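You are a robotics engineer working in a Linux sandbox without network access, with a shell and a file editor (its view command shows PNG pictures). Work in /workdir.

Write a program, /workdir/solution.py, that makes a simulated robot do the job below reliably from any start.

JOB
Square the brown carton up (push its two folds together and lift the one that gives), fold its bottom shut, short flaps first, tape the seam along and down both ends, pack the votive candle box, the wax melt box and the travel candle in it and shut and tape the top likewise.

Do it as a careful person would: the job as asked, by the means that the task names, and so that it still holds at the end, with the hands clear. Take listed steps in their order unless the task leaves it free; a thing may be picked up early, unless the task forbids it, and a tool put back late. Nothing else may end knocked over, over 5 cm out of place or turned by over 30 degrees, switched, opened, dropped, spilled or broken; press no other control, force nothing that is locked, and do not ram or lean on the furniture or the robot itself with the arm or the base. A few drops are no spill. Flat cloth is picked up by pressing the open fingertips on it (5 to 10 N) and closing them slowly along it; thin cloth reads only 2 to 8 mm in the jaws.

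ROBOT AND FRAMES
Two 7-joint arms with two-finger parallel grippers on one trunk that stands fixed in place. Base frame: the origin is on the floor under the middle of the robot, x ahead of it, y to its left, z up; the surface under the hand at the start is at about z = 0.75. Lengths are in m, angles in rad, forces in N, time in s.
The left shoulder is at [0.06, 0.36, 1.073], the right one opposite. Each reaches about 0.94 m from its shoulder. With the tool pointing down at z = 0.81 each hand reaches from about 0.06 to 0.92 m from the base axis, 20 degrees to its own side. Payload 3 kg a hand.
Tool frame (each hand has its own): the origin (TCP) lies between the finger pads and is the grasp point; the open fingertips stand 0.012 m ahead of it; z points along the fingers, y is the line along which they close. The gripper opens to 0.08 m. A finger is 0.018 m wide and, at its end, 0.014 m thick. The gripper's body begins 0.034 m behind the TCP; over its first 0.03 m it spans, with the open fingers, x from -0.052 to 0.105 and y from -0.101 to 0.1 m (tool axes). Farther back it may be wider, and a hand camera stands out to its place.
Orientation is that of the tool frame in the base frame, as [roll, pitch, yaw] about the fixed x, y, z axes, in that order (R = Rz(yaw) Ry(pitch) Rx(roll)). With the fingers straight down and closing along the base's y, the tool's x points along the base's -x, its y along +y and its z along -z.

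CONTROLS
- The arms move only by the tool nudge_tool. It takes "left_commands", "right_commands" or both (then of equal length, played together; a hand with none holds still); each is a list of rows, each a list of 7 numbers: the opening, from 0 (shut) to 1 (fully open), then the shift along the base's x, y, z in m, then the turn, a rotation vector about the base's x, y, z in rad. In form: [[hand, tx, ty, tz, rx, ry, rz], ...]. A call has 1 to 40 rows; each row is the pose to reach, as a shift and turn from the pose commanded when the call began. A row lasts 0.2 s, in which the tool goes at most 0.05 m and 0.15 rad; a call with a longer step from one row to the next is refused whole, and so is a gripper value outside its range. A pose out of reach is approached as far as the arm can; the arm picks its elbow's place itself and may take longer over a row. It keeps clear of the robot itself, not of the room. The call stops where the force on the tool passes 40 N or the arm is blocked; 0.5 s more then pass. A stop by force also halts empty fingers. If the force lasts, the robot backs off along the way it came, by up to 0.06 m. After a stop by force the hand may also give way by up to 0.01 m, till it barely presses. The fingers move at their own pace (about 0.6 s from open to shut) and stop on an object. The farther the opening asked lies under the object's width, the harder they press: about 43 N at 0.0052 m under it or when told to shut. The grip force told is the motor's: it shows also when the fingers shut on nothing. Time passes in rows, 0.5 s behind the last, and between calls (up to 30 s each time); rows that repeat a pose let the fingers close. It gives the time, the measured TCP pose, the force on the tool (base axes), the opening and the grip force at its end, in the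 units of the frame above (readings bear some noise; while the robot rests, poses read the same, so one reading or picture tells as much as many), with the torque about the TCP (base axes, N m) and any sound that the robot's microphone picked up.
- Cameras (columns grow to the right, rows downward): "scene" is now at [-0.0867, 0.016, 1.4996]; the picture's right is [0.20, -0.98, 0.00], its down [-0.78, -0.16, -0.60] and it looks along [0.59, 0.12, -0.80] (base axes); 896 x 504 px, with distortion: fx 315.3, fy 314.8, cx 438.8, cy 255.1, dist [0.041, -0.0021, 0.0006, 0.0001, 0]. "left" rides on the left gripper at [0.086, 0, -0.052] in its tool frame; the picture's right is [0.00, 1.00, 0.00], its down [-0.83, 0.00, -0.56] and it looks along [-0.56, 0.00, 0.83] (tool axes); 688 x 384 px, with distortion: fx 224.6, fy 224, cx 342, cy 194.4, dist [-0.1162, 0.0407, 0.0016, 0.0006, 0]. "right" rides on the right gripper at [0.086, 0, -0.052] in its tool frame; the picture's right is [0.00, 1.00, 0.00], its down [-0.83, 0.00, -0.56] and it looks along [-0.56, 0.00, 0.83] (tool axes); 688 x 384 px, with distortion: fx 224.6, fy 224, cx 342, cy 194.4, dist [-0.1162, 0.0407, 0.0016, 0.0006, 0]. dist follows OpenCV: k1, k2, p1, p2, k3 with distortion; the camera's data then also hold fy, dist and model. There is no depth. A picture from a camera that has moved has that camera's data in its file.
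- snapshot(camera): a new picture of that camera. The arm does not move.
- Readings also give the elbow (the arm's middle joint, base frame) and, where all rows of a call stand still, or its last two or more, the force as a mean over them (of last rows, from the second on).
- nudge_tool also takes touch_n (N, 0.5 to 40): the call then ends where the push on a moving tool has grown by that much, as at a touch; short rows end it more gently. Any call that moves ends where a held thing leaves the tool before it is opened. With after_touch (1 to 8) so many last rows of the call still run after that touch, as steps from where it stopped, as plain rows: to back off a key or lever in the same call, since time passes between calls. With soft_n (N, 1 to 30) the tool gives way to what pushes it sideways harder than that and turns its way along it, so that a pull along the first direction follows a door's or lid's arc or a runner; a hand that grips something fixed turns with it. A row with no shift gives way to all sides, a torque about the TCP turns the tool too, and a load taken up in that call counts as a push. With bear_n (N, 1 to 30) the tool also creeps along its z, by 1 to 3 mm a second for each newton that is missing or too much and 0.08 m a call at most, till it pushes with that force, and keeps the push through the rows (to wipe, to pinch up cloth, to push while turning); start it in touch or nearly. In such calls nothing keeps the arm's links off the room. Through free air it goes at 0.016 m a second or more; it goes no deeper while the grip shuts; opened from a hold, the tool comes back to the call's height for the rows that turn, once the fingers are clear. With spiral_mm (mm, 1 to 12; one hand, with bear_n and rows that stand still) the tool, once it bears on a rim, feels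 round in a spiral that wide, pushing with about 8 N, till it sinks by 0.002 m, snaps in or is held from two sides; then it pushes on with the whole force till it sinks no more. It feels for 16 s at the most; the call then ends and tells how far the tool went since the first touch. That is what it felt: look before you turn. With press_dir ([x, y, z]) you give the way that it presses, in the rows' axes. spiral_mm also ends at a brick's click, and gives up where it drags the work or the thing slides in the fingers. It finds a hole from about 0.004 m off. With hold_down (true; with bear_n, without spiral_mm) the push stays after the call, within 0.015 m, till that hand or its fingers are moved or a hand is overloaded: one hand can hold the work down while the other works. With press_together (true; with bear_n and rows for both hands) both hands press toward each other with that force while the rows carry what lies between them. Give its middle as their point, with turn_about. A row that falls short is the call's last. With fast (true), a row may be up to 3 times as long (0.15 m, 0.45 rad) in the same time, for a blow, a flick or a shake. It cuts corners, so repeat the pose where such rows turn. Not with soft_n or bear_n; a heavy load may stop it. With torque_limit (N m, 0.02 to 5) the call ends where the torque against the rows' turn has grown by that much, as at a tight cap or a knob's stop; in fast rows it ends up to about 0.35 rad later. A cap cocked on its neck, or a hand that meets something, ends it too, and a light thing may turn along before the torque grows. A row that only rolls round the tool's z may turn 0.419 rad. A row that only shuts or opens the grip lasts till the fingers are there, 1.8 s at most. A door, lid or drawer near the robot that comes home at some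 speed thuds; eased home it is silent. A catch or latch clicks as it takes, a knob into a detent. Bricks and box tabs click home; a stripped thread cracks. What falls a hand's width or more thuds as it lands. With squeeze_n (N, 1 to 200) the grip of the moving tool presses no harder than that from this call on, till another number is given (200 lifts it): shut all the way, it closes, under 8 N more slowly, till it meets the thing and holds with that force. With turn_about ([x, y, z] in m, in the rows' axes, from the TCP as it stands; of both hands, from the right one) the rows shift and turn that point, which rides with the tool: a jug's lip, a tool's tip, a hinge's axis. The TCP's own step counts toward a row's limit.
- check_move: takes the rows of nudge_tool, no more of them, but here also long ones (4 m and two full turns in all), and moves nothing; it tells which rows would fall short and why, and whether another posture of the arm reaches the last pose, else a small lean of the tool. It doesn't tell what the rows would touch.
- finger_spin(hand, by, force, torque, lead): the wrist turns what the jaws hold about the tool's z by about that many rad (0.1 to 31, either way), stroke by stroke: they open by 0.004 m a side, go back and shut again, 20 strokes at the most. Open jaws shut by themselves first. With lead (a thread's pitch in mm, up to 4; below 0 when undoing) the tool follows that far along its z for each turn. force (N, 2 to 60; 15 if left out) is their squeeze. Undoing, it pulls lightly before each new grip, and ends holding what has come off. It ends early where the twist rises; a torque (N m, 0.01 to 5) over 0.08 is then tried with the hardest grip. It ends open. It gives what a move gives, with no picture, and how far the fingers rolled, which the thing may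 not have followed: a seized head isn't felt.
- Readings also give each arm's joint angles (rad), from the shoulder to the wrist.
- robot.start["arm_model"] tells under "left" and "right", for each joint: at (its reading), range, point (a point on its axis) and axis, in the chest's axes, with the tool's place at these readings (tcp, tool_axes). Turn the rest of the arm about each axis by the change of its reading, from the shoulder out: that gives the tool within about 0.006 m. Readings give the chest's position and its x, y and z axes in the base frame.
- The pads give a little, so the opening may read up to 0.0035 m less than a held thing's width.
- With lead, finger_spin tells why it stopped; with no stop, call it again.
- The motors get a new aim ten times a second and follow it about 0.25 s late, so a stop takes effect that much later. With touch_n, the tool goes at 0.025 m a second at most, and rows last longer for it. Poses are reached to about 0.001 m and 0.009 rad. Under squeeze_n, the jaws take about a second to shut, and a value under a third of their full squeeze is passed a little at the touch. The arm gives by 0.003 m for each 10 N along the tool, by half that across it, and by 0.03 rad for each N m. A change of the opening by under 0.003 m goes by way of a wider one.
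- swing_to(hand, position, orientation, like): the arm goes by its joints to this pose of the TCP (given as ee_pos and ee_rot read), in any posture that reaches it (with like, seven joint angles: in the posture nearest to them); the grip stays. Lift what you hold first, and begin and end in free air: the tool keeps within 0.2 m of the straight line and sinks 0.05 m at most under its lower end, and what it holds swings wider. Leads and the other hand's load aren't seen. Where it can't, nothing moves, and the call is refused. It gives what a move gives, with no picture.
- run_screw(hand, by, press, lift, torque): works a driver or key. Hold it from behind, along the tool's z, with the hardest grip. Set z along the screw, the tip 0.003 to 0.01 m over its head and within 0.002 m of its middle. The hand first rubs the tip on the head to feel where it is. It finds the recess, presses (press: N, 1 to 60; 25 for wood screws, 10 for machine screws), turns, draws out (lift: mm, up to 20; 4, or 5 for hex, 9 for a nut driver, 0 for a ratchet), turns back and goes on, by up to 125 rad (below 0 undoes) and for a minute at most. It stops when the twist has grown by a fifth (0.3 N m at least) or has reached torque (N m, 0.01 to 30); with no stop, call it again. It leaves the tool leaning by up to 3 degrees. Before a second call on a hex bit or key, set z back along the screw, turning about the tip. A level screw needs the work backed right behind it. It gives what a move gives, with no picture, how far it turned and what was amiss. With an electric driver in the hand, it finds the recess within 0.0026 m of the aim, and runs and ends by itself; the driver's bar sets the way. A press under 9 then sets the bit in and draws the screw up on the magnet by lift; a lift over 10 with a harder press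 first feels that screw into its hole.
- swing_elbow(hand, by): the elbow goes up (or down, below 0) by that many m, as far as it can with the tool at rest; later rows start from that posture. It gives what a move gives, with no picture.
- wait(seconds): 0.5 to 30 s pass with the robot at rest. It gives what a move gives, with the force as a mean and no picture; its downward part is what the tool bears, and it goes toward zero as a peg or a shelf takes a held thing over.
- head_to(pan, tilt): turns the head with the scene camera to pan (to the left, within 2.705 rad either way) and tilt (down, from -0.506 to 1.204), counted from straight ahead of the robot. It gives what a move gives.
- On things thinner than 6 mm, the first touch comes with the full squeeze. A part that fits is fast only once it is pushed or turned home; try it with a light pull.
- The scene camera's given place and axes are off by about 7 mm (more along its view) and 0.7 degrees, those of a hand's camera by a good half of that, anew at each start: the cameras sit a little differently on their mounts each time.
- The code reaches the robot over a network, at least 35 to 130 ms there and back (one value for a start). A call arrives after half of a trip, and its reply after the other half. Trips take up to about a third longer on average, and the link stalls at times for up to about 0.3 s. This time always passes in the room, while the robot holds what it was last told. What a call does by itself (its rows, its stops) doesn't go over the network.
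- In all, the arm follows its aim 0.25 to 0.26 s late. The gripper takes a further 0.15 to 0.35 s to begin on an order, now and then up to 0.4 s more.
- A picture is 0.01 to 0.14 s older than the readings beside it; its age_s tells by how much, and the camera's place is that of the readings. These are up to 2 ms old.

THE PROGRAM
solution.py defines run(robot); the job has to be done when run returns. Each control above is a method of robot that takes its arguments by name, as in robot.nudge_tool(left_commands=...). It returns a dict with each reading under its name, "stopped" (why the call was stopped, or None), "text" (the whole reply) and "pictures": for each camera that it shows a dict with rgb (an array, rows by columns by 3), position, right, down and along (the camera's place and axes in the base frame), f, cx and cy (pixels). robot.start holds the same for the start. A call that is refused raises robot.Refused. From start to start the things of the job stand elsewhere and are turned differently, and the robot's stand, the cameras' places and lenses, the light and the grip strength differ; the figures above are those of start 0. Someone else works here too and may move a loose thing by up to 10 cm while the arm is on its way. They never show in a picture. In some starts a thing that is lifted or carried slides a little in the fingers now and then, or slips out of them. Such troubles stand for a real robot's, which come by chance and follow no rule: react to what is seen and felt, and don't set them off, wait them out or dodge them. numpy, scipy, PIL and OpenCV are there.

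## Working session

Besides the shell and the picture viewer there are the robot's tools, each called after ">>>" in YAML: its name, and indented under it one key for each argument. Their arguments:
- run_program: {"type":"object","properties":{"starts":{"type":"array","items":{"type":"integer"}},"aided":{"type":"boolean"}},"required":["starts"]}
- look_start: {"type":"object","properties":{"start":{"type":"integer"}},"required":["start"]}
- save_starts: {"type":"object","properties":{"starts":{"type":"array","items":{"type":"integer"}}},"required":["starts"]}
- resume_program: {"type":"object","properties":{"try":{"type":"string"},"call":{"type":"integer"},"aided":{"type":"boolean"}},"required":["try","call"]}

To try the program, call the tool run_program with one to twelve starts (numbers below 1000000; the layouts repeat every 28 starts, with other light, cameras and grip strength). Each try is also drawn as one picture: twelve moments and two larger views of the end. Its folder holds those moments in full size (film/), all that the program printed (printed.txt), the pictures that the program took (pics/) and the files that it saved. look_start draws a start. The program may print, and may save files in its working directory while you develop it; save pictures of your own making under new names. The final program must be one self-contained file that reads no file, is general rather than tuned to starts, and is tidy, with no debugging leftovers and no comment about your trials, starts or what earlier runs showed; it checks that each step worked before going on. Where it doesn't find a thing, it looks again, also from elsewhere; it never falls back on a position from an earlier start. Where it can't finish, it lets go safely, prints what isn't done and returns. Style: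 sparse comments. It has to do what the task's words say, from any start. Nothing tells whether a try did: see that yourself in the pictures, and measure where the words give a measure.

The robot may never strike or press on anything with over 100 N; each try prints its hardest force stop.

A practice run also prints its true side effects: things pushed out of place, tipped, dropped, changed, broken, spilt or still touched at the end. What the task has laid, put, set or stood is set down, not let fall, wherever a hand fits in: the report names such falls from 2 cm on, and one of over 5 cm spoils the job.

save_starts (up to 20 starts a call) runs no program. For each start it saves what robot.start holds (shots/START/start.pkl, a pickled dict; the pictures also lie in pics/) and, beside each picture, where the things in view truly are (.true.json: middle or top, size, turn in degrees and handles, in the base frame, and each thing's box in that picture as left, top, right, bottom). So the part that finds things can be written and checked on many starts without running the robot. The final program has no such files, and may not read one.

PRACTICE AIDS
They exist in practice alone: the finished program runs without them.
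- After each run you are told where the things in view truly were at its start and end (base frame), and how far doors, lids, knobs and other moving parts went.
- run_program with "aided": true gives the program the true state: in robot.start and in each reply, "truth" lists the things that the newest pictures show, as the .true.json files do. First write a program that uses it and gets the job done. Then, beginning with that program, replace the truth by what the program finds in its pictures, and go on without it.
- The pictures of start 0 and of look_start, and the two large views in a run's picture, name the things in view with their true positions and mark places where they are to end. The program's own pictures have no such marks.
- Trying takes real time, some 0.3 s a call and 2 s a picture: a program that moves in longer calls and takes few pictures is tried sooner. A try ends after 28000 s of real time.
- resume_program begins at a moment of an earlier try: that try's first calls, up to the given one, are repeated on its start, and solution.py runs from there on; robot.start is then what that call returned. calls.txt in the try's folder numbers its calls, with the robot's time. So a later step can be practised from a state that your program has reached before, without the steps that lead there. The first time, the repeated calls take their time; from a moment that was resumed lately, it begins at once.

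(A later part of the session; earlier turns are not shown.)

```bash
cd /workdir && cat src/a_geom.py src/f_moves.py
```

```text
from collections import Counter, namedtuple
from contextlib import suppress
from itertools import product

import cv2
import numpy as np
from scipy import ndimage
from scipy.spatial.distance import cdist
from scipy.spatial.transform import Rotation

DEG = np.pi / 180
EX, EY, EZ = np.eye(3)
SIDES = ('left', 'right')
OUT = {'left': 1, 'right': -1}
OTHER = {'left': 'right', 'right': 'left'}
DOWN = np.diag([-1.0, 1.0, -1.0])
TABLE = 0.75
TIP = 0.012
GIVE = 0.00033

HALF_LONG, HALF_WIDE, TALL, FLAP, CARD, FOLD = 0.1015, 0.072, 0.096, 0.0705, 0.004, 0.17
RIM = {'inverted': 0.167, 'upright': 0.098}
TIPPED = {'tube': 'inverted', 'inverted': 'side', 'side': 'upright'}
GUN_MIDDLE, ROLLER = 0.029, 0.0125

# One way to do a move: the hand, its poses and opening, what tells it from other ways, balls for its load, and clouds to shun.
Way = namedtuple('Way', 'side poses opening style load shun', defaults=(None, (), ()))
# How the carton stands, where, and the angles of its upper flaps (left, right, far, near) in degrees: 0 upright, 90 shut.
Sight = namedtuple('Sight', 'stance frame flaps', defaults=((0, 0, 0, 0),))


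class Failed(Exception):
    pass


class Unreachable(Failed):
    pass


def vec(*values):
    return np.array(values, float)


def unit(v):
    return np.asarray(v, float) / np.linalg.norm(v)


def cross(a, b):
    return a[..., [1, 2, 0]] * b[..., [2, 0, 1]] - a[..., [2, 0, 1]] * b[..., [1, 2, 0]]


def turn(axis, angle=1.0):
    return cv2.Rodrigues(np.asarray(axis, float) * angle)[0]


def rotvec(R):
    sine = (R[..., [2, 0, 1], [1, 2, 0]] - R[..., [1, 2, 0], [2, 0, 1]]) / 2
    size, cosine = np.linalg.norm(sine, axis=-1), (np.trace(R, axis1=-2, axis2=-1) - 1) / 2
    if R.ndim == 2 and cosine < -0.99:
        return Rotation.from_matrix(R).as_rotvec()
    return sine * (np.arctan2(size, cosine) / (size + 1e-12))[..., None]


def wrap(angle, period=2 * np.pi):
    return (angle + period / 2) % period - period / 2


def aim(z, x):
    z = unit(z)
    x = unit(x - z * (z @ x))
    return np.column_stack([x, cross(z, x), z])


def leaning(toward, lean, camera=1):
    """Fingers down, the wrist leant toward a level direction; camera=1 puts the camera on that side."""
    toward = np.asarray(toward, float)
    return aim(-EZ * np.cos(lean) - toward * np.sin(lean), camera * (toward * np.cos(lean) - EZ * np.sin(lean)))


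def placed(point, R, local=(0, 0, TIP)):
    """The tool pose that brings a point of the tool frame to a point of the room."""
    return np.asarray(point, float) - R @ np.asarray(local, float), R


def raised(pose, by):
    return (pose[0] + EZ * by,) + tuple(pose[1:])


def between(a, b, share):
    return a[0] + (b[0] - a[0]) * share, turn(rotvec(b[1] @ a[1].T), share) @ a[1]


def steps(a, b, step, angle):
    far = max(np.linalg.norm(b[0] - a[0]) / step, np.linalg.norm(rotvec(b[1] @ a[1].T)) / angle)
    return max(1, int(np.ceil(far - 1e-6)))


def dense(poses, step=0.04, angle=0.15):
    path = [poses[0][:2]]
    for a, b in zip(poses, poses[1:]):
        n = steps(a, b, step, angle)
        path += [between(a, b, (i + 1) / n) for i in range(n)]
    return path


def both(half):
    return -half, half


def arc(a, b, step=6):
    return np.linspace(a, b, int(abs(b - a) / step) + 2)


class Frame:
    """A place on the table with a heading."""

    def __init__(self, x, y, yaw):
        self.o, self.yaw, self.R = vec(x, y, TABLE), yaw, turn(EZ, yaw)
        self.x, self.y = self.R[:, 0], self.R[:, 1]

    def at(self, x=0.0, y=0.0, z=0.0):
        return self.o + self.R @ vec(x, y, z)

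    def local(self, points):
        return (np.asarray(points) - self.o) @ self.R

    def moved(self, x=0.0, y=0.0, yaw=0.0):
        return Frame(*self.at(x, y)[:2], self.yaw + yaw)

    def toward(self, other, share):
        return Frame(*(self.o + (other.o - self.o) * share)[:2], self.yaw + wrap(other.yaw - self.yaw) * share)

    def facing(self, yaw, period=np.pi):
        return Frame(*self.o[:2], yaw + wrap(self.yaw - yaw, period))

    def off(self, other, lever=0.1):
        return np.linalg.norm(self.o - other.o) + lever * abs(wrap(self.yaw - other.yaw))

    def __repr__(self):  # DEV
        return f'({self.o[0]:.4f}, {self.o[1]:.4f}, {self.yaw / DEG:.1f})'  # DEV


HOME = Frame(0, 0, 0)
# The hand leans back on the gun, so that its camera backs the handle: a weak grip alone lets the head sag.
ON_GUN = turn(EY, -11 * DEG) @ DOWN


class Block:
    """An obstacle: a box in a frame, whose depth may taper toward its top."""

    def __init__(self, frame, x, y, z, taper=0.0):
        self.frame, self.taper = frame, taper
        low, high = np.array([x, y, z], float).T
        self.middle, self.half = (low + high) / 2, (high - low) / 2

    def distance(self, points):
        p = self.frame.local(points.reshape(-1, 3))
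        x, y, z = (np.abs(p[:, k] - self.middle[k]) - self.half[k] for k in range(3))
        if self.taper:
            x = (x + self.taper * p[:, 2]) / np.hypot(1, self.taper)
        outside = np.sqrt(np.maximum(x, 0) ** 2 + np.maximum(y, 0) ** 2 + np.maximum(z, 0) ** 2)
        return (outside + np.minimum(np.maximum(np.maximum(x, y), z), 0)).reshape(points.shape[:-1])


class Cloud:
    """An obstacle made of balls."""

    def __init__(self, at, radius):
        self.at, self.radius = at.reshape(-1, 3), np.broadcast_to(radius, at.shape[:-1]).ravel()

    def distance(self, points):
        return (cdist(points.reshape(-1, 3), self.at) - self.radius).min(1).reshape(points.shape[:-1])


def look_ways(f, side):
    return [Way(side, [(f.at(x, OUT[side] * out, height), leaning(OUT[side] * f.y, lean * DEG))], 1.0)
            for x, out, height, lean in ((-0.03, 0.15, 0.33, 10), (0.02, 0.13, 0.35, 10), (-0.08, 0.2, 0.33, 15), (0.02, 0.09, 0.37, 10))]


def drag_ways(route, side, point):
    """A fingertip presses on a point of the flat carton and takes it along a route of frames."""
    def path(azimuths, lean, camera):
        turns = [leaning(turn(EZ, OUT[side] * azimuth * DEG) @ EX, lean * DEG, camera) for azimuth in np.linspace(*azimuths, len(route))]
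        poses = [placed(f.at(*point, 2 * CARD), R, (-0.009 * camera * (lean > 0), 0, TIP)) for f, R in zip(route, turns)]
        return [raised(poses[0], 0.09)] + poses + [raised(poses[-1], 0.09)]
    hands = [((180, 180), 0, 1), ((100, 100), 0, 1), ((140, 140), 12, 1), ((135, 135), 25, -1), ((135, 135), 40, -1), ((180, 180), 30, -1)]
    return [Way(side, path(*hand), 0.0) for hand in hands]


class Squaring:
    """Poses at the two folds of the flat carton: the left hand backs one, the right hand lifts the other."""

    def __init__(self, f):
        self.f, self.gives, self.long, self.pushed = f, -FOLD - 0.002, 0.204, dict.fromkeys(SIDES, 0.0)

    def left(self, y, z, lean=5 * DEG):
        return self.f.at(0, y, z), leaning(self.f.y, lean)

    def right(self, y, z):
        return placed(self.f.at(0, y, z), turn(self.f.x, 5 * DEG) @ self.f.R @ DOWN, (0, -0.04, TIP))

    def beside(self, side, gap):
        return self.left(FOLD + 0.012 + gap, 0.0145) if side == 'left' else self.right(-FOLD - 0.002 - gap, 0.0095)

    def opening(self, side, angle, lean=5):
        a, push = angle * DEG, np.interp(angle, [15, 25, 45], [1, 0.7, 0.3]) * self.pushed[side]
        stays = self.gives + self.long + 0.14 * np.cos(min(a, np.pi / 4)) - 0.04 * min(angle, 45) / 45
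        if side == 'left':
            lean = np.interp(angle, [45, 65], [5, lean]) * DEG
            out, up = turn(EZ, lean)[:2, :2] @ (0.046, 0.034) + (0, 0.016)  # the corner of the hand's body, which meets the rising wall
            off = max(0.009 + 0.004 * np.sin(a), out - up / np.tan(a) + 0.004 / np.sin(a))
            return self.left(stays + off - push, 0.0137 + 0.009 * np.sin(lean) + 0.002 * min(1, angle / 20), lean)
        under = np.interp(angle, [2, 60, 78], [0.004, 0.006, 0.011])
        return self.right(stays - self.long - 0.14 * np.cos(a) - 0.004 * np.sin(a) + push, 0.008 + 0.14 * np.sin(a) - under)

    def ways(self, side):
        def path(angles, lean):
            poses = [self.beside(side, 0.008)] + [self.opening(side, a, lean) for a in angles]
            return [raised(poses[0], 0.1)] + poses + [raised(poses[-1], 0.1)]
        if side == 'right':
            return [Way(side, path((2, 25, 45, 65, 85, 110, 138), 0), 1.0)]
        return [Way(side, path((2, 25, 45, 65, 85), lean), 0.7, lean, (), (hand_cloud([self.opening('right', 85)]),)) for lean in (5, 15)]

    def tube(self):
        return self.f.moved(0, self.gives + self.long / 2 + 0.14 * np.cos(np.pi / 4) - 0.04)


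class Tipping:
    """Both hands clasp the carton and carry it through a quarter turn about the line between them."""

    KINDS = {  # half width, outline in x and z and the clasped point (from the walls' middle), the hands' first pitch, the turn
        'tube': (0.1035, both(0.1185), both(0.074), (0, 0.025), -32, 90),
        'inverted': (0.074, both(0.1035), (-0.1185, 0.05), (0.02, 0.01), 55, -90),
        'side': (0.074, (-0.05, 0.1185), both(0.1035), (0.022, 0.045), 62, -90)}

    def __init__(self, stance, start, end):
        self.start, self.end = start, end
        self.half, xs, zs, self.grab, self.pitch, self.by = self.KINDS[stance]
        self.corners = box(xs, (0,), zs)

    def pose(self, side, style, share, gap=0.0, lift=0.0):
        f = self.start.toward(self.end, np.clip(2 * share - 0.5, 0, 1))
        angle, out = self.by * share * DEG, OUT[side] * f.y
        height = -(self.corners @ turn(EY, angle).T)[:, 2].min()
        point = f.at(*(turn(EY, angle) @ vec(self.grab[0], 0, self.grab[1]))) + EZ * (height + lift) + out * (self.half + gap)
        return placed(point, turn(f.y, style[0] * DEG + angle) @ leaning(out, style[1] * DEG, -1), (0.009, 0, TIP))

    def carry(self, side, style, gap=0.0):
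        return [self.pose(side, style, share, gap, 0.012) for share in np.linspace(0, 1, 11)]

    def ways(self, side):
        def path(style):
            return ([self.pose(side, style, 0, 0.03, 0.09), self.pose(side, style, 0, 0.012)] + self.carry(side, style)
                    + [self.pose(side, style, 1, 0.012), self.pose(side, style, 1, 0.03, 0.09)])

        def camera_clear(pitch, lean):
            crossing = self.grab + vec(np.sin(pitch * DEG), np.cos(pitch * DEG)) * 0.064 / np.cos(lean * DEG)
            return (crossing > self.corners.max(0)[::2] - 0.006).any()

        styles = [(self.pitch + more, lean) for lean in (52, 44, 60) for more in (0, -12, 12, -24)]
        return [Way(side, path(style), 0.6, style) for style in styles if camera_clear(*style)]


def pinch_ways(carton, end, rim):
    """A hand pinches one of the upright long flaps and carries the carton by it; a quarter turn may go either way round."""
    def path(start, edge, flip):
        def pose(f, z):
            return placed(f.at(0, edge * HALF_WIDE, rim + FLAP + z), f.R @ turn(EZ, flip) @ DOWN)
        carry = [pose(start.toward(end, share), -0.011) for share in np.linspace(0, 1, 7)]
        return [pose(start, 0.03), pose(start, -0.025)] + carry + [pose(end, -0.025), pose(end, 0.03)]
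    starts = [f for f in (carton.moved(yaw=np.pi), carton) if abs(wrap(f.yaw - end.yaw)) < 2]
    return [Way(side, path(start, edge, flip), 0.5) for side in SIDES[::-1] for edge in (-1, 1) for flip in (0, np.pi) for start in starts]


class Flap:
    """One of the upper flaps; angles are in degrees, 0 upright and 90 shut."""

    def __init__(self, f, rim, out, across):
        """out points from the carton's middle to the hinge; across is the place along it, as x and y."""
        long = abs(out @ f.y) > 0.5
        self.out, self.hinge = out, f.at(*across, rim - CARD * (not long)) + out * (HALF_WIDE if long else HALF_LONG)

    def along(self, angle):
        return EZ * np.cos(angle * DEG) - self.out * np.sin(angle * DEG)

    def edge(self, angle, force):
        """Where a fingertip is sent to press down on the free edge with a force."""
        return self.hinge + self.along(angle) * (FLAP + 0.001) + EZ * (CARD / 2 * abs(np.sin(angle * DEG)) - force * GIVE)

    def face(self, angle, R, gap=0.0, side=1, r=0.048):
        """The fingertips on the outer (1) or inner (-1) face; they roll from corner to corner, so that nothing slips."""
        normal = side * self.along(angle - 90)
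        corner = -0.009 * np.sign(R[:, 0] @ normal)
        r -= corner * side * np.sign(R[:, 0] @ self.out)
        return placed(self.hinge + self.along(angle) * r + normal * (CARD / 2 + gap), R, (corner, 0, TIP))


class Folding:
    """Poses for shutting the upper flaps. Pressing on their edges keeps the force on the light carton downward."""

    def __init__(self, f, rim, angles=(0, 0, 0, 0)):
        self.f, self.rim, self.start = f, rim, dict(zip(('left', 'right', 1, -1), angles))

    def short(self, side, end, angle, force=None):
        force = np.interp(angle, [15, 40, 90], [9, 6, 4]) if force is None else force
        flap, beyond = Flap(self.f, self.rim, end * self.f.x, (0, OUT[side] * 0.028)), 0.018 * np.tan(max(0, angle - 90) * DEG)
        return placed(flap.edge(angle, force) + flap.out * 0.004 + EZ * beyond, leaning(OUT[side] * self.f.y, 0))

    def short_ways(self):
        def path(side):
            return [pose for end in (1, -1) for pose in (raised(self.short(side, end, 0), 0.035), self.short(side, end, 0),
                                                         self.short(side, end, 100), raised(self.short(side, end, 60), 0.05))]
        return [Way(side, path(side), 0.0) for side in SIDES]

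    def hold(self, lean, lift=0.0):
        at = self.f.at(0, 0.04 - 0.06 * np.tan(lean * DEG), self.rim - 0.005 + lift)
        return placed(at, leaning(self.f.y, lean * DEG), (0.009 * (lean > 0), 0, TIP))

    def hold_ways(self):
        return [Way('left', [self.hold(lean, 0.1), self.hold(lean)], 1.0, lean) for lean in (0, 10, 18)]

    def right(self, angle, force=None):
        force = np.interp(angle, [15, 45, 90], [11, 7, 16]) if force is None else force
        edge = Flap(self.f, self.rim, -self.f.y, (0.045, 0)).edge(angle, force)
        return placed(edge, leaning(-self.f.y, np.interp(angle, [0, 45], [22, 32]) * DEG))

    def right_face(self, angle, gap=0.0):
        return Flap(self.f, self.rim, -self.f.y, (0.045, 0)).face(angle, leaning(-self.f.y, 35 * DEG), gap, r=0.05)

    def right_ways(self):
        first = self.right(self.start['right'])
        left = hand_cloud(self.left_ways()[0].poses[2:4])
        return [Way('right', [raised(first, 0.035), first, self.right(45), self.right_face(90)], 0.5, None, (), (left,))]

    def left(self, style, angle, force=None):
        force = np.interp(angle, [15, 45, 90], [12, 7, 9]) if force is None else force
        edge = Flap(self.f, self.rim, self.f.y, (style[2], 0)).edge(angle, force) + self.f.y * np.interp(angle, [0, 30, 60, 85], [0.004, 0.0055, 0.0055, 0.001])
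        return placed(edge, leaning(turn(EZ, style[0] * DEG) @ self.f.x, style[1] * DEG), (0.009, 0, TIP))

    def left_ways(self):
        def path(style):
            poses = [self.left(style, angle) for angle in (self.start['left'], 45, 90)]
            return [raised(poses[0], 0.035)] + poses + [raised(poses[-1], 0.04)]
        return [Way('left', path(style), 0.0, style) for style in ((135, 30, -0.06), (120, 30, -0.06), (135, 20, -0.055), (112, 25, -0.06))]

    def pin(self, lift=0.0):
        return placed(self.f.at(0.03, 0.06, self.rim + CARD / 2 + lift), leaning(self.f.y, 45 * DEG), (0.009, 0, TIP))

    def pin_ways(self):
        return [Way('left', [self.pin(0.04), self.pin()], 0.9)]

    def wing(self, side, angle, face, gap=0.0):
        out = OUT[side] * self.f.y
        return Flap(self.f, self.rim, out, (0, 0)).face(angle, leaning(out, (35 if face > 0 else 20) * DEG), gap, face)

    def spread_ways(self, side):
        return [Way(side, [raised(self.wing(side, 0, -1, 0.01), 0.05)] + [self.wing(side, a, -1) for a in (0, -45, -95)], 0.0)]

    def raise_ways(self, side):
        outside = self.wing(side, -55, 1, 0.02)
        return [Way(side, [raised(outside, 0.08), outside, self.wing(side, -25, 1), self.wing(side, 16, 1)], 0.0)]


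def from_window(table, point):
    """The shift that brings a hand at a point out from under the window's sill."""
    return -table.y * np.clip(0.205 + table.local(point)[1], 0, 0.12)


class Carrying:
    """Poses for one of the goods. A shallow grip lets it hang low in the carton, where the hand's body does not fit."""

    PACKED = {'votive candle box': (0.04, 0.009), 'wax melt box': (0.04, 0.049), 'travel candle': (-0.042, 0.009)}  # along, and what is under it
    DEEPEST = 0.053

    def __init__(self, name, table):
        self.name, self.table = name, table
        self.long, self.wide, self.tall = GOODS[name][1]

    def grip(self, f, flip=0.0, lean=0.0, roll=0.0):
        depth = min(0.017 + 0.009 * abs(np.sin(lean * DEG)), self.tall - 0.008)
        return placed(f.at(0, 0, self.tall - depth), f.R @ turn(EZ, flip) @ turn(EY, lean * DEG) @ turn(EX, roll * DEG) @ DOWN)

    def visit(self, f, style, height):
        """From a height down to the grip; near the window the hand comes in under the sill."""
        take, away = self.grip(f, *style), from_window(self.table, f.o)
        return [(take[0] + away + EZ * height, take[1]), (take[0] + away + EZ * 0.05, take[1]), raised(take, 0.04), take]

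    def styles(self, f, leans):
        flips = sorted(np.arange(8) * np.pi / 4 if self.long == self.wide else (0, np.pi), key=lambda flip: abs(wrap(f.yaw + flip)))
        rolls = (0, 7, -7) if self.long != self.wide and self.table.local(f.o)[1] > -0.16 else (0,)
        return [(side, opening, (flip, lean, roll)) for lean in leans for roll in rolls for opening in (1.0, (self.wide + 0.011) / 0.08)
                for side in SIDES[::1 if f.o[1] > 0 else -1] for flip in flips]

    def setting(self, f, style, height):
        return self.visit(f, style[:2], height)

    def packing(self, carton):
        """The hand's body goes across the carton, between the short flaps, with its camera toward the middle."""
        x, floor = self.PACKED[self.name]
        low = self.grip(Frame(*carton.at(x)[:2], carton.yaw + np.pi * (x < 0)))
        return [raised(low, 0.2), raised(low, max(floor, TABLE + self.DEEPEST + TIP - low[0][2]))]

    def ways(self, start, height, leans, onward):
        return [Way(side, self.visit(start, style, 0.1) + self.visit(start, style, height)[2::-1] + onward(style), opening, style)
                for side, opening, style in self.styles(start, leans)]

    def moving_ways(self, start, end, height):
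        return self.ways(start, height, (0, -15, 20, 32, 44), lambda style: self.setting(end, style, height))

    def packing_ways(self, start, carton):
        return self.ways(start, 0.2, (0,), lambda style: self.packing(carton))


def gun_grip(f):
    return f.at(-0.002, 0, GUN_MIDDLE), f.R @ ON_GUN


def gun_ways(f):
    return [Way('right', [raised(gun_grip(f), 0.13), gun_grip(f), raised(gun_grip(f), 0.13)], 0.7)]


class Taping:
    """Poses of the hand for the gun's roller: up the far end, along the seam and down the near end."""

    TAIL, TOP, CUT = 0.052, 85, 64
    END = HALF_LONG + CARD / 2 + ROLLER

    def __init__(self, f, rim):
        self.f, self.top = f, rim + CARD / 2
        self.low = self.top - self.TAIL

    def pose(self, x, z, pitch):
        G = self.f.R @ turn(EY, pitch * DEG) @ turn(EX, np.pi / 2)
        return self.f.at(x, 0, z) + G @ vec(-0.1695, 0.031, 0), G @ ON_GUN

    def cutting(self, x, pitch):
        """The gun tilted at the near end, so that its blade comes to the wall in the roller's stead."""
        blade = 0.024 * np.sin(pitch * DEG) - 0.0075 * np.cos(pitch * DEG)
        return self.pose(x - max(0, blade - ROLLER), self.low, pitch)

    def ways(self):
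        def path(far, near):
            end, top = self.END, self.top + ROLLER
            return [self.pose(end + 0.015, top + 0.04, far), self.pose(end + 0.015, self.low, far), self.pose(end, top, far),
                    self.pose(0.02, top, self.TOP), self.pose(-end, top, near + 4), self.pose(-end, self.low, near),
                    self.cutting(-end, self.CUT), self.pose(-end - 0.02, top + 0.04, self.CUT)]
        return [Way('right', path(*style), 0.0, style, [GUN_BALLS]) for style in ((98, 38), (91, 38), (91, 43))]


def closing_moves(f):
    """The ways for each move that shuts the carton at a frame, the tightest first."""
    low, high = (Folding(f, rim) for rim in sorted(RIM.values()))
    moves = [Taping(f, folding.rim).ways() for folding in (low, high)]
    moves += [[way._replace(poses=way.poses[:5]) for way in Tipping('inverted', f, f).ways(side)] for side in SIDES]
    for folding in (low, high):
        moves += [folding.left_ways(), folding.pin_ways(), folding.short_ways(), folding.hold_ways(), folding.right_ways()]
    return moves + [ways(side) for ways in (low.spread_ways, low.raise_ways) for side in SIDES]


def turning_moves(site, f):
    """The ways for each move that takes the carton from the work site, turns it over at a frame and brings it back."""
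    moves = [tipping.ways(side) for tipping in (Tipping('side', f, f), Tipping('inverted', site, f)) for side in SIDES]
    return moves + [pinch_ways(f.moved(yaw=np.pi / 2), site, RIM['inverted'])] + [pinch_ways(f, site, RIM['upright'])] * (f is not site)
```

```bash
cd /workdir && cat src/j_job.py
```

```text
class Job:
    def __init__(self, robot):
        self.rig = Rig(robot)
        self.eyes = Eyes(self.rig)
        self.planner = self.site = self.turning = self.needed = self.gun_home = None
        self.creased, self.cut, self.taped, self.packed = set(), set(), set(), set()
        self.outcomes, self.failures = [], Counter()

    def work(self):
        for _ in range(120):
            step = self.next_step()
            if not step:
                return
            checkpoint(self, step.__name__)  # DEV
            try:
                step()
            except Exception as trouble:
                print(f'Trouble in {step.__name__}: {trouble}')
                note_end(self)  # DEV
                self.failures[step.__name__] += 1
                self.let_go()
                if self.failures[step.__name__] > 4:
                    return
                if isinstance(trouble, Unreachable):
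                    self.needed = None
                if self.eyes.sight and step != self.review:
                    self.outcomes.append(self.eyes.sight)

    def next_step(self):
        """What is to be done next, going by what was last seen."""
        if not self.planner:
            return self.survey
        if self.rig.load['right']:
            return self.lay_gun
        if self.outcomes:
            return self.review
        if self.gun_home:
            return self.take_gun
        if 'upright' in self.taped:
            return None
        if self.needed is None:
            return self.plan
        stance, f, (*longs, _, _) = self.eyes.sight
        if stance == 'flat':
            return self.square
        if min(longs) > -28 and self.planner.hindering(self.needed):
            return self.clear
        if stance not in RIM or stance in self.taped:
            return self.tip
        if np.abs(longs).max() < 18 and f.facing(self.site.yaw).off(self.site, 0.2) > 0.03 + 0.02 * self.failures['carry']:
            return self.carry
        if stance == 'upright' and len(self.packed) < len(GOODS):
            return self.pack if max(longs) < -28 else self.spread_longs
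        if min(longs) < -22:
            return self.raise_longs
        return self.seal if stance in self.creased else self.crease_shorts

    def undone(self):
        parts = {'squaring the carton up': self.eyes.sight and self.eyes.sight.stance != 'flat',
                 'shutting and taping the bottom': 'inverted' in self.taped,
                 **{f'packing the {name}': name in self.packed for name in GOODS},
                 'shutting and taping the top': 'upright' in self.taped, 'putting the tape gun back': not self.gun_home}
        return [part for part, done in parts.items() if not done]

    def let_go(self):
        """Frees the hands after a mishap and draws them up; the gun is kept until it can be laid down."""
        rig, table, paths = self.rig, self.eyes.table, {}
        rig.wait()
        for side in SIDES:
            if rig.load[side] and not rig.holds(side):
                rig.load[side] = ()
                self.eyes.lose('tape gun', side)
            if not rig.load[side] and rig.grip[side] < 0.05 and rig.width(side) > 0.0015:
                rig.set_grip(side, min(1.0, rig.width(side) / 0.08 + 0.25))
            p, R = rig.aimed[side]
            back = p + (0.015 * EZ if rig.load[side] else -0.02 * R[:, 2])
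            out = back + 0.02 * EZ + (from_window(table, back) if table else 0)
            paths[side] = [(back, R), (out, R), (vec(*out[:2], max(out[2], TABLE + 0.3 + 0.12 * bool(rig.load[side]))), R)]
        if rig.move(paths, step=0.02):
            for side in SIDES:
                rig.move({side: paths[side][2:]}, step=0.02)

    def survey(self):
        self.eyes.survey()
        self.planner = Planner(self.rig, self.eyes.table)

    def plan(self):
        planner = self.planner
        self.site, closing = planner.work_site()
        self.turning, turning = planner.turning_site(self.site, planner.hindering(closing))
        self.needed = np.vstack([closing, turning, swept(gun_ways(self.eyes.at['tape gun']))])
        print('site', self.site, 'turning', self.turning)  # DEV

    def review(self):
        """Sees what has become of the carton, and finds what has slipped out of a hand."""
        eyes = self.eyes
        eyes.see_carton(self.outcomes, self.failures['review'])
        stance, f, flaps = eyes.sight
        if stance in self.cut and min(flaps[:2]) > 75:
            self.taped.add(stance)
        for name in eyes.models:
            if name not in self.rig.room and name not in self.packed:
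                eyes.locate(name)
                if name in GOODS and stance == 'upright' and (np.abs(f.local(eyes.at[name].o)[:2]) < (HALF_LONG, HALF_WIDE)).all():
                    self.packed.add(name)
                    del self.rig.room[name]
        if self.gun_home and eyes.at['tape gun'].off(self.gun_home) < 0.025:
            self.gun_home = None
        self.outcomes, self.cut = [], set()

    def clear(self, more=()):
        """Puts goods that are in the way aside."""
        needed = np.vstack([self.needed, *more])
        for _ in range(6):
            names = self.planner.hindering(needed)
            if not names:
                return
            self.park(names[0], needed)
        raise Failed('the goods could not be put out of the way')

    def lay_flat(self):
        """Clears the way and slides the flat carton to where it can be squared."""
        eyes, planner, goal = self.eyes, self.planner, None
        for _ in range(7):
            if goal is None:
                goal, balls = planner.squaring_site(eyes.carton, self.turning, planner.hindering(self.needed))
                print('flat', eyes.carton, 'to', goal)  # DEV
                self.clear([balls])
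                eyes.see_carton([eyes.sight])
            flat = eyes.carton
            off = flat.off(goal, FOLD)
            if off < 0.03 and min(self.rig.choose(Squaring(flat).ways(side))[0] for side in SIDES) > 0.05:
                return
            route = planner.drag_route(flat, goal) if off > 0.004 else None
            if route is None or planner.hindering(carried(LYING, route[len(route) // 3:])):
                goal = None
            else:
                self.drag(strokes_of(route)[0])
        raise Failed('the flat carton could not be laid ready')

    def drag(self, stroke):
        rig = self.rig
        ways = self.planner.drag_hands(stroke, ('carton',))[1]
        rig.enter_both(ways[:1], ways[1:])
        self.eyes.check_carton(*SIDES)
        rig.go({way.side: [raised(way.poses[1], 0.02), raised(way.poses[1], 0.004)] for way in ways}, step=0.02)
        gone = rig.bear(dict.fromkeys(SIDES, -EZ), 4, 0.016)
        rig.go({way.side: [raised(pose, 0.004 - gone[way.side]) for pose in way.poses[2:-1]] for way in ways}, step=0.012)
        state(rig, 'dragged')  # DEV
        rig.go({way.side: [raised(way.poses[-2], 0.01), way.poses[-1]] for way in ways}, step=0.03)
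        self.eyes.see_carton([Sight('flat', stroke[-1])])

    def square(self):
        self.lay_flat()
        rig, f = self.rig, self.eyes.carton
        moves = Squaring(f)
        lean = rig.enter_both(*map(moves.ways, SIDES))[0].style
        self.eyes.check_carton(*SIDES)
        rig.go({side: [raised(moves.beside(side, 0.008), 0.025)] for side in SIDES}, step=0.03)
        rig.go({side: [moves.beside(side, 0.008), moves.beside(side, 0.0)] for side in SIDES}, step=0.005)
        rig.bear({side: -OUT[side] * f.y for side in SIDES}, 21, 0.025)
        left, right = (rig.pose(side) for side in SIDES)
        moves.gives = f.local(right[0] + right[1] @ vec(0, -0.04, TIP))[1]
        moves.long = f.local(left[0])[1] - 0.009 - moves.gives - 0.14
        moves.pushed = {side: OUT[side] * (rig.pose(side)[0] - rig.aimed[side][0]) @ f.y for side in SIDES}
        state(rig, f'pushed {moves.gives:.4f} {moves.long:.4f}')  # DEV
        if abs(moves.long - 0.2) > 0.008:
            raise Failed('the hands did not meet the two folds')
        self.outcomes = [Sight('tube', f.moved(0, 0.005))]
        for first, last in ((2, 25), (25, 60), (60, 85)):
            rig.go({side: [moves.opening(side, a, lean) for a in arc(first, last, 3)[1:]] for side in SIDES}, step=0.008)
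            state(rig, f'opened {last}')  # DEV
        rig.bear({'right': -EZ}, 19, 0.012)
        state(rig, 'borne')  # DEV
        rig.go({'left': [rig.shifted('left', f.y * 0.02 + EZ * 0.01), rig.shifted('left', f.y * 0.07 + EZ * 0.14)]}, step=0.03)

        def round_from(pose, first, angle, by=0.0):
            return pose[0] + 0.14 * f.R @ vec(0, np.cos(first * DEG) - np.cos(angle * DEG), np.sin(angle * DEG) - np.sin(first * DEG)) + by, pose[1]

        # The folds are pushed well past square, since they spring back.
        rig.go({'right': [round_from(rig.aimed['right'], 81.5, a) for a in arc(84, 134, 3)]}, step=0.01)
        rig.wait(2)
        state(rig, 'creased')  # DEV
        easing = [round_from(rig.pose('right'), 135, a, np.interp(a, [100, 135], [0.007, 0]) * EZ - np.interp(a, [100, 120], [0.005, 0]) * f.y)
                  for a in arc(132, 82, 3)]
        rig.go({'right': easing + [(easing[-1][0] - f.y * 0.03 + EZ * 0.03, easing[-1][1])]}, step=0.01)

    def tip(self):
        rig, (stance, f, _), end = self.rig, self.eyes.sight, self.turning
        moves = Tipping(stance, f, end)
        style = {way.side: way.style for way in rig.enter_both(*map(moves.ways, SIDES))}
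        self.eyes.check_carton(*SIDES)

        def poses(*at):
            return {side: [moves.pose(side, style[side], *where) for where in at] for side in SIDES}

        rig.go(poses((0, 0.014, 0.02), (0, 0.012), (0, 0.003)), step=0.02)
        gap = 0.003
        for _ in range(8):
            push = np.mean([OUT[side] * rig.force(side) @ f.y for side in SIDES])
            if push > 6.5:
                break
            gap -= min(0.003, (9 - push) * GIVE)
            rig.go(poses((0, gap)), step=0.003)
        else:
            raise Failed('the hands did not meet the carton')
        state(rig, f'clasped {gap:.4f} {list(style.values())}')  # DEV
        self.outcomes = [Sight(TIPPED[stance], end.moved(yaw=np.pi / 2 * (stance == 'tube'))), self.eyes.sight._replace(frame=end)]
        rig.go({side: moves.carry(side, style[side], gap) for side in SIDES}, step=0.015, angle=0.08)
        rig.go(poses((1, gap)), step=0.003)
        state(rig, 'set down')  # DEV
        rig.go(poses((1, gap + 0.003), (1, 0.012)), step=0.005)
        rig.go(poses((1, 0.03, 0.09)))

    def carry(self):
        rig, sight = self.rig, self.eyes.sight
        way = rig.enter(pinch_ways(sight.frame, self.site, RIM[sight.stance]))
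        side = way.side
        self.eyes.check_carton(side)
        rig.go({side: way.poses[1:2]}, step=0.02)
        rig.set_grip(side, 0)
        state(rig, f'pinched {side} {rig.width(side):.4f}')  # DEV
        if rig.width(side) < 0.001:
            raise Failed('the fingers missed the flap')
        self.outcomes = [sight._replace(frame=self.site)]
        rig.go({side: way.poses[2:-2]}, step=0.012, angle=0.08)
        rig.go({side: way.poses[-2:-1]}, step=0.004)
        rig.set_grip(side, 0.5)
        rig.go({side: [raised(rig.aimed[side], 0.055)]})

    def folding(self):
        stance, f, flaps = self.eyes.sight
        return Folding(f, RIM[stance], flaps)

    def crease_shorts(self):
        """Folds both short flaps in, past level, since they spring back."""
        rig, sight, folding = self.rig, self.eyes.sight, self.folding()
        side, crease = rig.enter(folding.short_ways()).side, 106 if sight.stance == 'inverted' else 103
        self.eyes.check_carton(side)
        self.outcomes = [sight._replace(flaps=(*sight.flaps[:2], 50, 50))]
        for end in (1, -1):
            def at(angle, force=None):
                return folding.short(side, end, angle, force)
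            rig.go({side: [raised(at(0, 0), 0.02), at(0, -9)]}, step=0.03)
            rig.go({side: [at(0)]}, step=0.002)
            state(rig, 'on short')  # DEV
            rig.go({side: [at(a) for a in arc(0, crease)]}, step=0.01)
            state(rig, 'short')  # DEV
            rig.go({side: [at(a, 0) for a in arc(crease, 60, 12)] + [raised(at(60, 0), 0.055)]})
        self.creased.add(sight.stance)

    def shut_longs(self, folding):
        """Folds the long flaps over the short ones; ends with the left fingertips across the seam."""
        rig, f, start = self.rig, folding.f, folding.start['right']
        if start < 25:
            lean = rig.enter(folding.hold_ways()).style
            self.eyes.check_carton('left')
            rig.go({'left': [folding.hold(lean, 0.052)]}, step=0.02)
            rig.go({'left': [folding.hold(lean)]}, step=0.004)
            state(rig, 'held')  # DEV
        rig.enter(folding.right_ways(), beside=start < 25)
        rig.go({'right': [folding.right(start, -9)]}, step=0.01)
        rig.go({'right': [folding.right(a) for a in arc(start, max(45, start))]}, step=0.005)
        state(rig, 'right 45')  # DEV
        if start < 25:
            rig.go({'left': [folding.hold(lean, 0.02)]}, step=0.01)
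            rig.go({'left': [(folding.hold(lean, 0.095)[0] + f.y * 0.005, leaning(f.y, max(10, lean) * DEG))]}, step=0.02)
        rig.go({'right': [folding.right(a) for a in arc(max(45, start), 90)]}, step=0.01)
        rig.go({'right': [folding.right(a, 0) for a in arc(90, 45, 12)] + [folding.right_face(45, 0.008)]}, step=0.01)
        rig.go({'right': [folding.right_face(a, -0.002) for a in arc(50, 90)] + [folding.right_face(90, -0.004)]}, step=0.01)
        state(rig, 'right shut')  # DEV
        style, start = rig.enter(folding.left_ways(), beside=True).style, folding.start['left']
        rig.go({'left': [folding.left(style, start, -9)]}, step=0.01)
        rig.go({'left': [folding.left(style, a) for a in arc(start, max(62, start))]}, step=0.005)
        state(rig, 'left 62')  # DEV
        if rig.force('left')[2] < 1.2 and start < 40:
            raise Failed('the left flap slipped off the fingertips')
        rig.go({'left': [folding.left(style, a) for a in arc(max(62, start), 90)] + [(*folding.left(style, 90), 0.22)] * 3}, step=0.005)
        rig.go({'left': [folding.left(style, 90, 20)], 'right': [folding.right_face(90, 0.004)]}, step=0.002)
        rig.go({'right': [folding.right_face(90, 0.02), raised(rig.shifted('right', -f.y * 0.1), 0.12)]})
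        state(rig, 'seam held')  # DEV
        if rig.force('left')[2] < 5:
            raise Failed('the left hand is not on the seam')

    def seal(self):
        sight, folding = self.eyes.sight, self.folding()
        self.outcomes = [sight._replace(flaps=(left, right, 50, 50)) for left, right in ((45, 45), (sight.flaps[0], 45))]
        self.shut_longs(folding)
        self.outcomes.insert(0, sight._replace(flaps=(90, 90, 90, 90)))
        self.eyes.see_shut(self.outcomes)
        folding = self.folding()
        self.take_gun(True)
        self.rig.room['carton'] = [Block(folding.f, both(0.13), both(0.095), (0, folding.rim + 0.02))]
        self.tape(folding)
        self.cut.add(sight.stance)

    def take_gun(self, beside=False):
        """Grips the handle right at the roll, where the head's weight turns it least."""
        rig, eyes = self.rig, self.eyes
        for _ in range(5):
            rig.enter(gun_ways(eyes.at['tape gun']), ('tape gun',), beside)
            if eyes.locate('tape gun', eyes.look('right', 'scene'), ('right',)) > 0.012:
                continue
            take, behind = (gun_grip(eyes.at['tape gun'].moved(by)) for by in (0.001, -0.006))
            rig.go({'right': [raised(behind, 0.035)]}, step=0.03)
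            if not rig.move({'right': [raised(behind, 0.002)]}, step=0.01, touch_n=5):
                rig.go({'right': [take]}, step=0.004)
                state(rig, 'at gun')  # DEV
                rig.set_grip('right', 0)
                if abs(rig.width('right') - 0.022) < 0.005:
                    self.gun_home = self.gun_home or eyes.at['tape gun']
                    eyes.view('right')  # DEV
                    rig.load['right'] = (GUN_BALLS,)
                    del rig.room['tape gun']
                    rig.go({'right': [raised(take, 0.01)]}, step=0.003)
                    rig.go({'right': [raised(take, 0.13)]}, step=0.015)
                    state(rig, f'gun {rig.width("right"):.4f} {rig.now["right_grip_force"]}')  # DEV
                    return
                rig.set_grip('right', 0.7)
            rig.go({'right': [raised(behind, 0.13)]})
        raise Failed('the tape gun could not be gripped')

    def lay_gun(self):
        rig, eyes = self.rig, self.eyes
        homes = [self.gun_home.moved(x, y) for x, y in ((0, 0), (0, 0.018), (0, -0.018), (-0.018, 0))]
        grips = [gun_grip(home) for home in homes]
        way = rig.enter([Way('right', [raised(put, 0.13), raised(put, 0.03)], 0.0, (home, put), [GUN_BALLS]) for home, put in zip(homes, grips)], ())
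        home, put = way.style
        rig.go({'right': [raised(put, 0.05)]}, step=0.02)
        rig.go({'right': [raised(put, 0.003)]}, step=0.006)
        rig.bear({'right': -EZ}, 1.5, 0.02)
        rig.set_grip('right', 0.7)
        rig.load['right'] = ()
        eyes.note('tape gun', home)
        rig.go({'right': [raised(gun_grip(home.moved(-0.005)), 0.002), raised(put, 0.13)]}, step=0.03)
        eyes.locate('tape gun', eyes.look('right', 'scene'))
        if eyes.at['tape gun'].off(self.gun_home) > 0.03:
            raise Failed('the tape gun is not back in its place')
        self.gun_home = None

    def tape(self, folding):
        rig, f = self.rig, folding.f
        moves = Taping(f, folding.rim)
        far, near = rig.enter(moves.ways(), beside=True).style
        end, top = moves.END, moves.top + ROLLER

        def roller(pitch):
            return f.local(rig.aimed['right'][0] - moves.pose(0, 0, pitch)[0] + f.o)

        def rounding(side, x, z, pitches):
            return [moves.pose(x - side * ROLLER * (1 - np.cos(a)), z - ROLLER * (1 - np.sin(a)), pitch)
                    for a, pitch in zip(np.linspace(0, np.pi / 2, 5), np.linspace(*pitches, 5))]

        rig.wait()
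        rest, rig.heard = rig.force('right'), ''
        rig.go({'right': [moves.pose(end + 0.015, moves.low, far)]}, step=0.02)
        rig.bear({'right': -f.x}, 4.5, 0.03, 0.0006, rest)
        x = roller(far)[0]
        state(rig, f'far wall {x - end:.4f} {far} {near}')  # DEV
        rig.go({'right': rounding(1, x, top - 0.004, (far, moves.TOP))}, step=0.004)
        rig.bear({'right': -EZ}, 7, 0.015, rest=rest)
        z = roller(moves.TOP)[2]
        state(rig, f'top {z - top:.4f} rips {rig.heard.count("rip")}')  # DEV
        rig.go({'right': [moves.pose(0.02, z, moves.TOP)]}, step=0.005)
        state(rig, f'middle rips {rig.heard.count("rip")}')  # DEV
        if 'rip' not in rig.heard:
            raise Failed('the tape did not take')
        rig.go({'left': [rig.shifted('left', EZ * 0.03)]}, step=0.006)
        rig.go({'left': [rig.shifted('left', f.R @ vec(-0.02, 0.1, 0.02))]})
        rig.enter(folding.pin_ways(), beside=True)
        rig.go({'left': [folding.pin(0.004)]}, step=0.012)
        rig.bear({'left': -EZ}, 10, 0.016)
        x = -end + 0.001
        rig.go({'right': [moves.pose(-0.05, z, 65)]}, step=0.005)
        rig.go({'right': rounding(-1, x, z, (near, near + 4))[::-1]}, step=0.004)
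        rig.go({'right': [moves.pose(x, top - 0.022, near)]}, step=0.004)
        x += rig.bear({'right': f.x}, 4.5, 0.025, 0.0005, rest)['right']
        state(rig, f'near wall {x + end:.4f}')  # DEV
        rig.go({'right': [moves.pose(x, moves.low, near)]}, step=0.004)
        for pitch in range(48, 76, 4):
            rig.go({'right': [moves.cutting(x, pitch)]}, step=0.005)
            if 'snap' in rig.heard:
                break
        state(rig, f'cut {pitch} {"snap" in rig.heard} rips {rig.heard.count("rip")}')  # DEV
        rig.go({'right': [rig.shifted('right', -f.x * 0.015)]}, step=0.005)
        if 'snap' not in rig.heard:
            raise Failed('the tape was not cut')
        rig.go({'right': [moves.pose(-end - 0.02, top + 0.04, pitch)], 'left': [folding.pin(0.05)]}, step=0.02)

    def spread_longs(self):
        rig, sight, folding = self.rig, self.eyes.sight, self.folding()
        rig.enter_both(*map(folding.spread_ways, SIDES))
        self.eyes.check_carton(*SIDES)
        self.outcomes = [sight._replace(flaps=(-47, -47, 0, 0))]
        rig.go({side: [folding.wing(side, 0, -1, 0.01)] for side in SIDES}, step=0.015)
        rig.go({side: [folding.wing(side, a, -1) for a in arc(0, -95)] for side in SIDES}, step=0.01)
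        rig.go({side: [folding.wing(side, a, -1) for a in arc(-95, -40, 12)] + [raised(folding.wing(side, -30, -1), 0.08)] for side in SIDES}, step=0.015)

    def raise_longs(self):
        rig, sight, folding = self.rig, self.eyes.sight, self.folding()
        rig.enter_both(*map(folding.raise_ways, SIDES))
        self.eyes.check_carton(*SIDES)
        self.outcomes = [sight._replace(flaps=(-8, -8, 0, 0))]
        rig.go({side: [folding.wing(side, -55, 1, 0.02)] for side in SIDES}, step=0.02)
        rig.go({side: [folding.wing(side, a, 1) for a in arc(-55, 16)] for side in SIDES}, step=0.008)
        rig.go({side: [folding.wing(side, -5, 1, 0.02), raised(folding.wing(side, -5, 1, 0.025), 0.06)] for side in SIDES}, step=0.015)

    def pick(self, goods, ways_from):
        """Grips one of the goods after a last look at it."""
        rig, eyes, name = self.rig, self.eyes, goods.name
        for _ in range(5):
            way = rig.enter(ways_from(eyes.at[name]), (name, 'carton'))
            side = way.side
            if eyes.locate(name, eyes.look(side, 'scene')) > 0.012:
                continue
            path = goods.visit(eyes.at[name], way.style, 0.1)
            rig.go({side: path[:3]}, step=0.025)
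            if not rig.move({side: path[3:]}, step=0.01, touch_n=4):
                rig.set_grip(side, 0)
                state(rig, f'picked {name} {rig.width(side):.4f} {way.side} {np.round(way.style, 1)}')  # DEV
                if 0.02 < rig.width(side) < goods.wide + 0.008:
                    return way
                rig.set_grip(side, way.opening)
            rig.go({side: path[2::-1]}, step=0.025)
            eyes.locate(name, eyes.look(side, 'scene'))
        raise Failed(f'the {name} could not be gripped')

    def move_goods(self, goods, height, ways_from, put):
        """Picks one of the goods, lifts it to a height and has it put down; if that fails, it goes back to its place."""
        rig, way = self.rig, self.pick(goods, ways_from)
        side, start = way.side, self.eyes.at[goods.name]
        del rig.room[goods.name]
        try:
            rig.go({side: [raised(rig.aimed[side], 0.02)]}, step=0.01)
            rig.go({side: goods.visit(start, way.style, height)[2::-1]}, step=0.03)
            put(way)
        except Failed:
            self.eyes.lose(goods.name, side)
            if rig.holds(side):
                p, R = rig.aimed[side]
                rig.go({side: [(p + from_window(goods.table, p) + EZ * max(0, TABLE + height + 0.03 - p[2]), R)]})
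                self.set_down(goods, way, start, height)
            raise

    def set_down(self, goods, way, place, height):
        rig, side, path = self.rig, way.side, goods.setting(place, way.style, height)
        rig.go({side: path[:3] + [raised(path[3], 0.012)]}, step=0.03)
        rig.move({side: [raised(path[3], -0.002)]}, step=0.004, touch_n=5)
        rig.set_grip(side, way.opening)
        self.eyes.note(goods.name, place)
        rig.go({side: goods.setting(place, way.style, 0.1)[2::-1]}, step=0.025)
        self.eyes.locate(goods.name, self.eyes.look(side, 'scene'))

    def park(self, name, needed):
        goods, height = Carrying(name, self.eyes.table), 0.08 if self.eyes.sight.stance == 'flat' else 0.21
        end = self.planner.parking(name, self.eyes.at[name], self.site, needed, height)
        print('park', name, self.eyes.at[name], end)  # DEV
        self.move_goods(goods, height, lambda f: goods.moving_ways(f, end, height), lambda way: self.set_down(goods, way, end, height))

    def pack(self):
        rig, eyes, name = self.rig, self.eyes, next(name for name in GOODS if name not in self.packed)
        goods, carton = Carrying(name, eyes.table), eyes.carton
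        over, put = goods.packing(carton)

        def lower(way):
            side = way.side
            rig.go({side: [over]}, step=0.03)
            eyes.check_carton()
            rig.go({side: [raised(put, 0.04)]}, step=0.025)
            rig.go({side: [raised(put, 0.012)]}, step=0.007)
            for _ in range(4):
                above = rig.aimed[side][0][2] - put[0][2]
                if above > 0.0005 and rig.force(side)[2] < 20:
                    rig.go({side: [rig.shifted(side, -EZ * min(above, 0.004))]})
            state(rig, f'lowered {rig.pose(side)[0][2] - put[0][2]:.4f} {rig.width(side):.4f}')  # DEV
            rig.set_grip(side, (goods.wide + 0.012) / 0.08)
            rig.go({side: [over]}, step=0.025)
            inside = grid(carton, both(0.085), both(0.055), 0.005) + EZ * 0.05
            share = (eyes.view(side).shows(GOODS[name][0], inside) > 0).mean()
            print(f'  packed share {share:.2f}')  # DEV
            if share < 0.025:
                raise Failed(f'the {name} is not in the carton')
            self.packed.add(name)

        if rig.choose(goods.packing_ways(eyes.at[name], carton), (name, 'carton'))[0] < 0.2:
            self.park(name, carried(STANDING, [carton]))
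        self.move_goods(goods, 0.2, lambda f: goods.packing_ways(f, carton), lower)
        if len(self.packed) == len(GOODS):
            self.outcomes = [eyes.sight]


def run(robot):
    job = Job(robot)
    job.work()
    if job.undone():
        print('Not done:', ', '.join(job.undone()))
```

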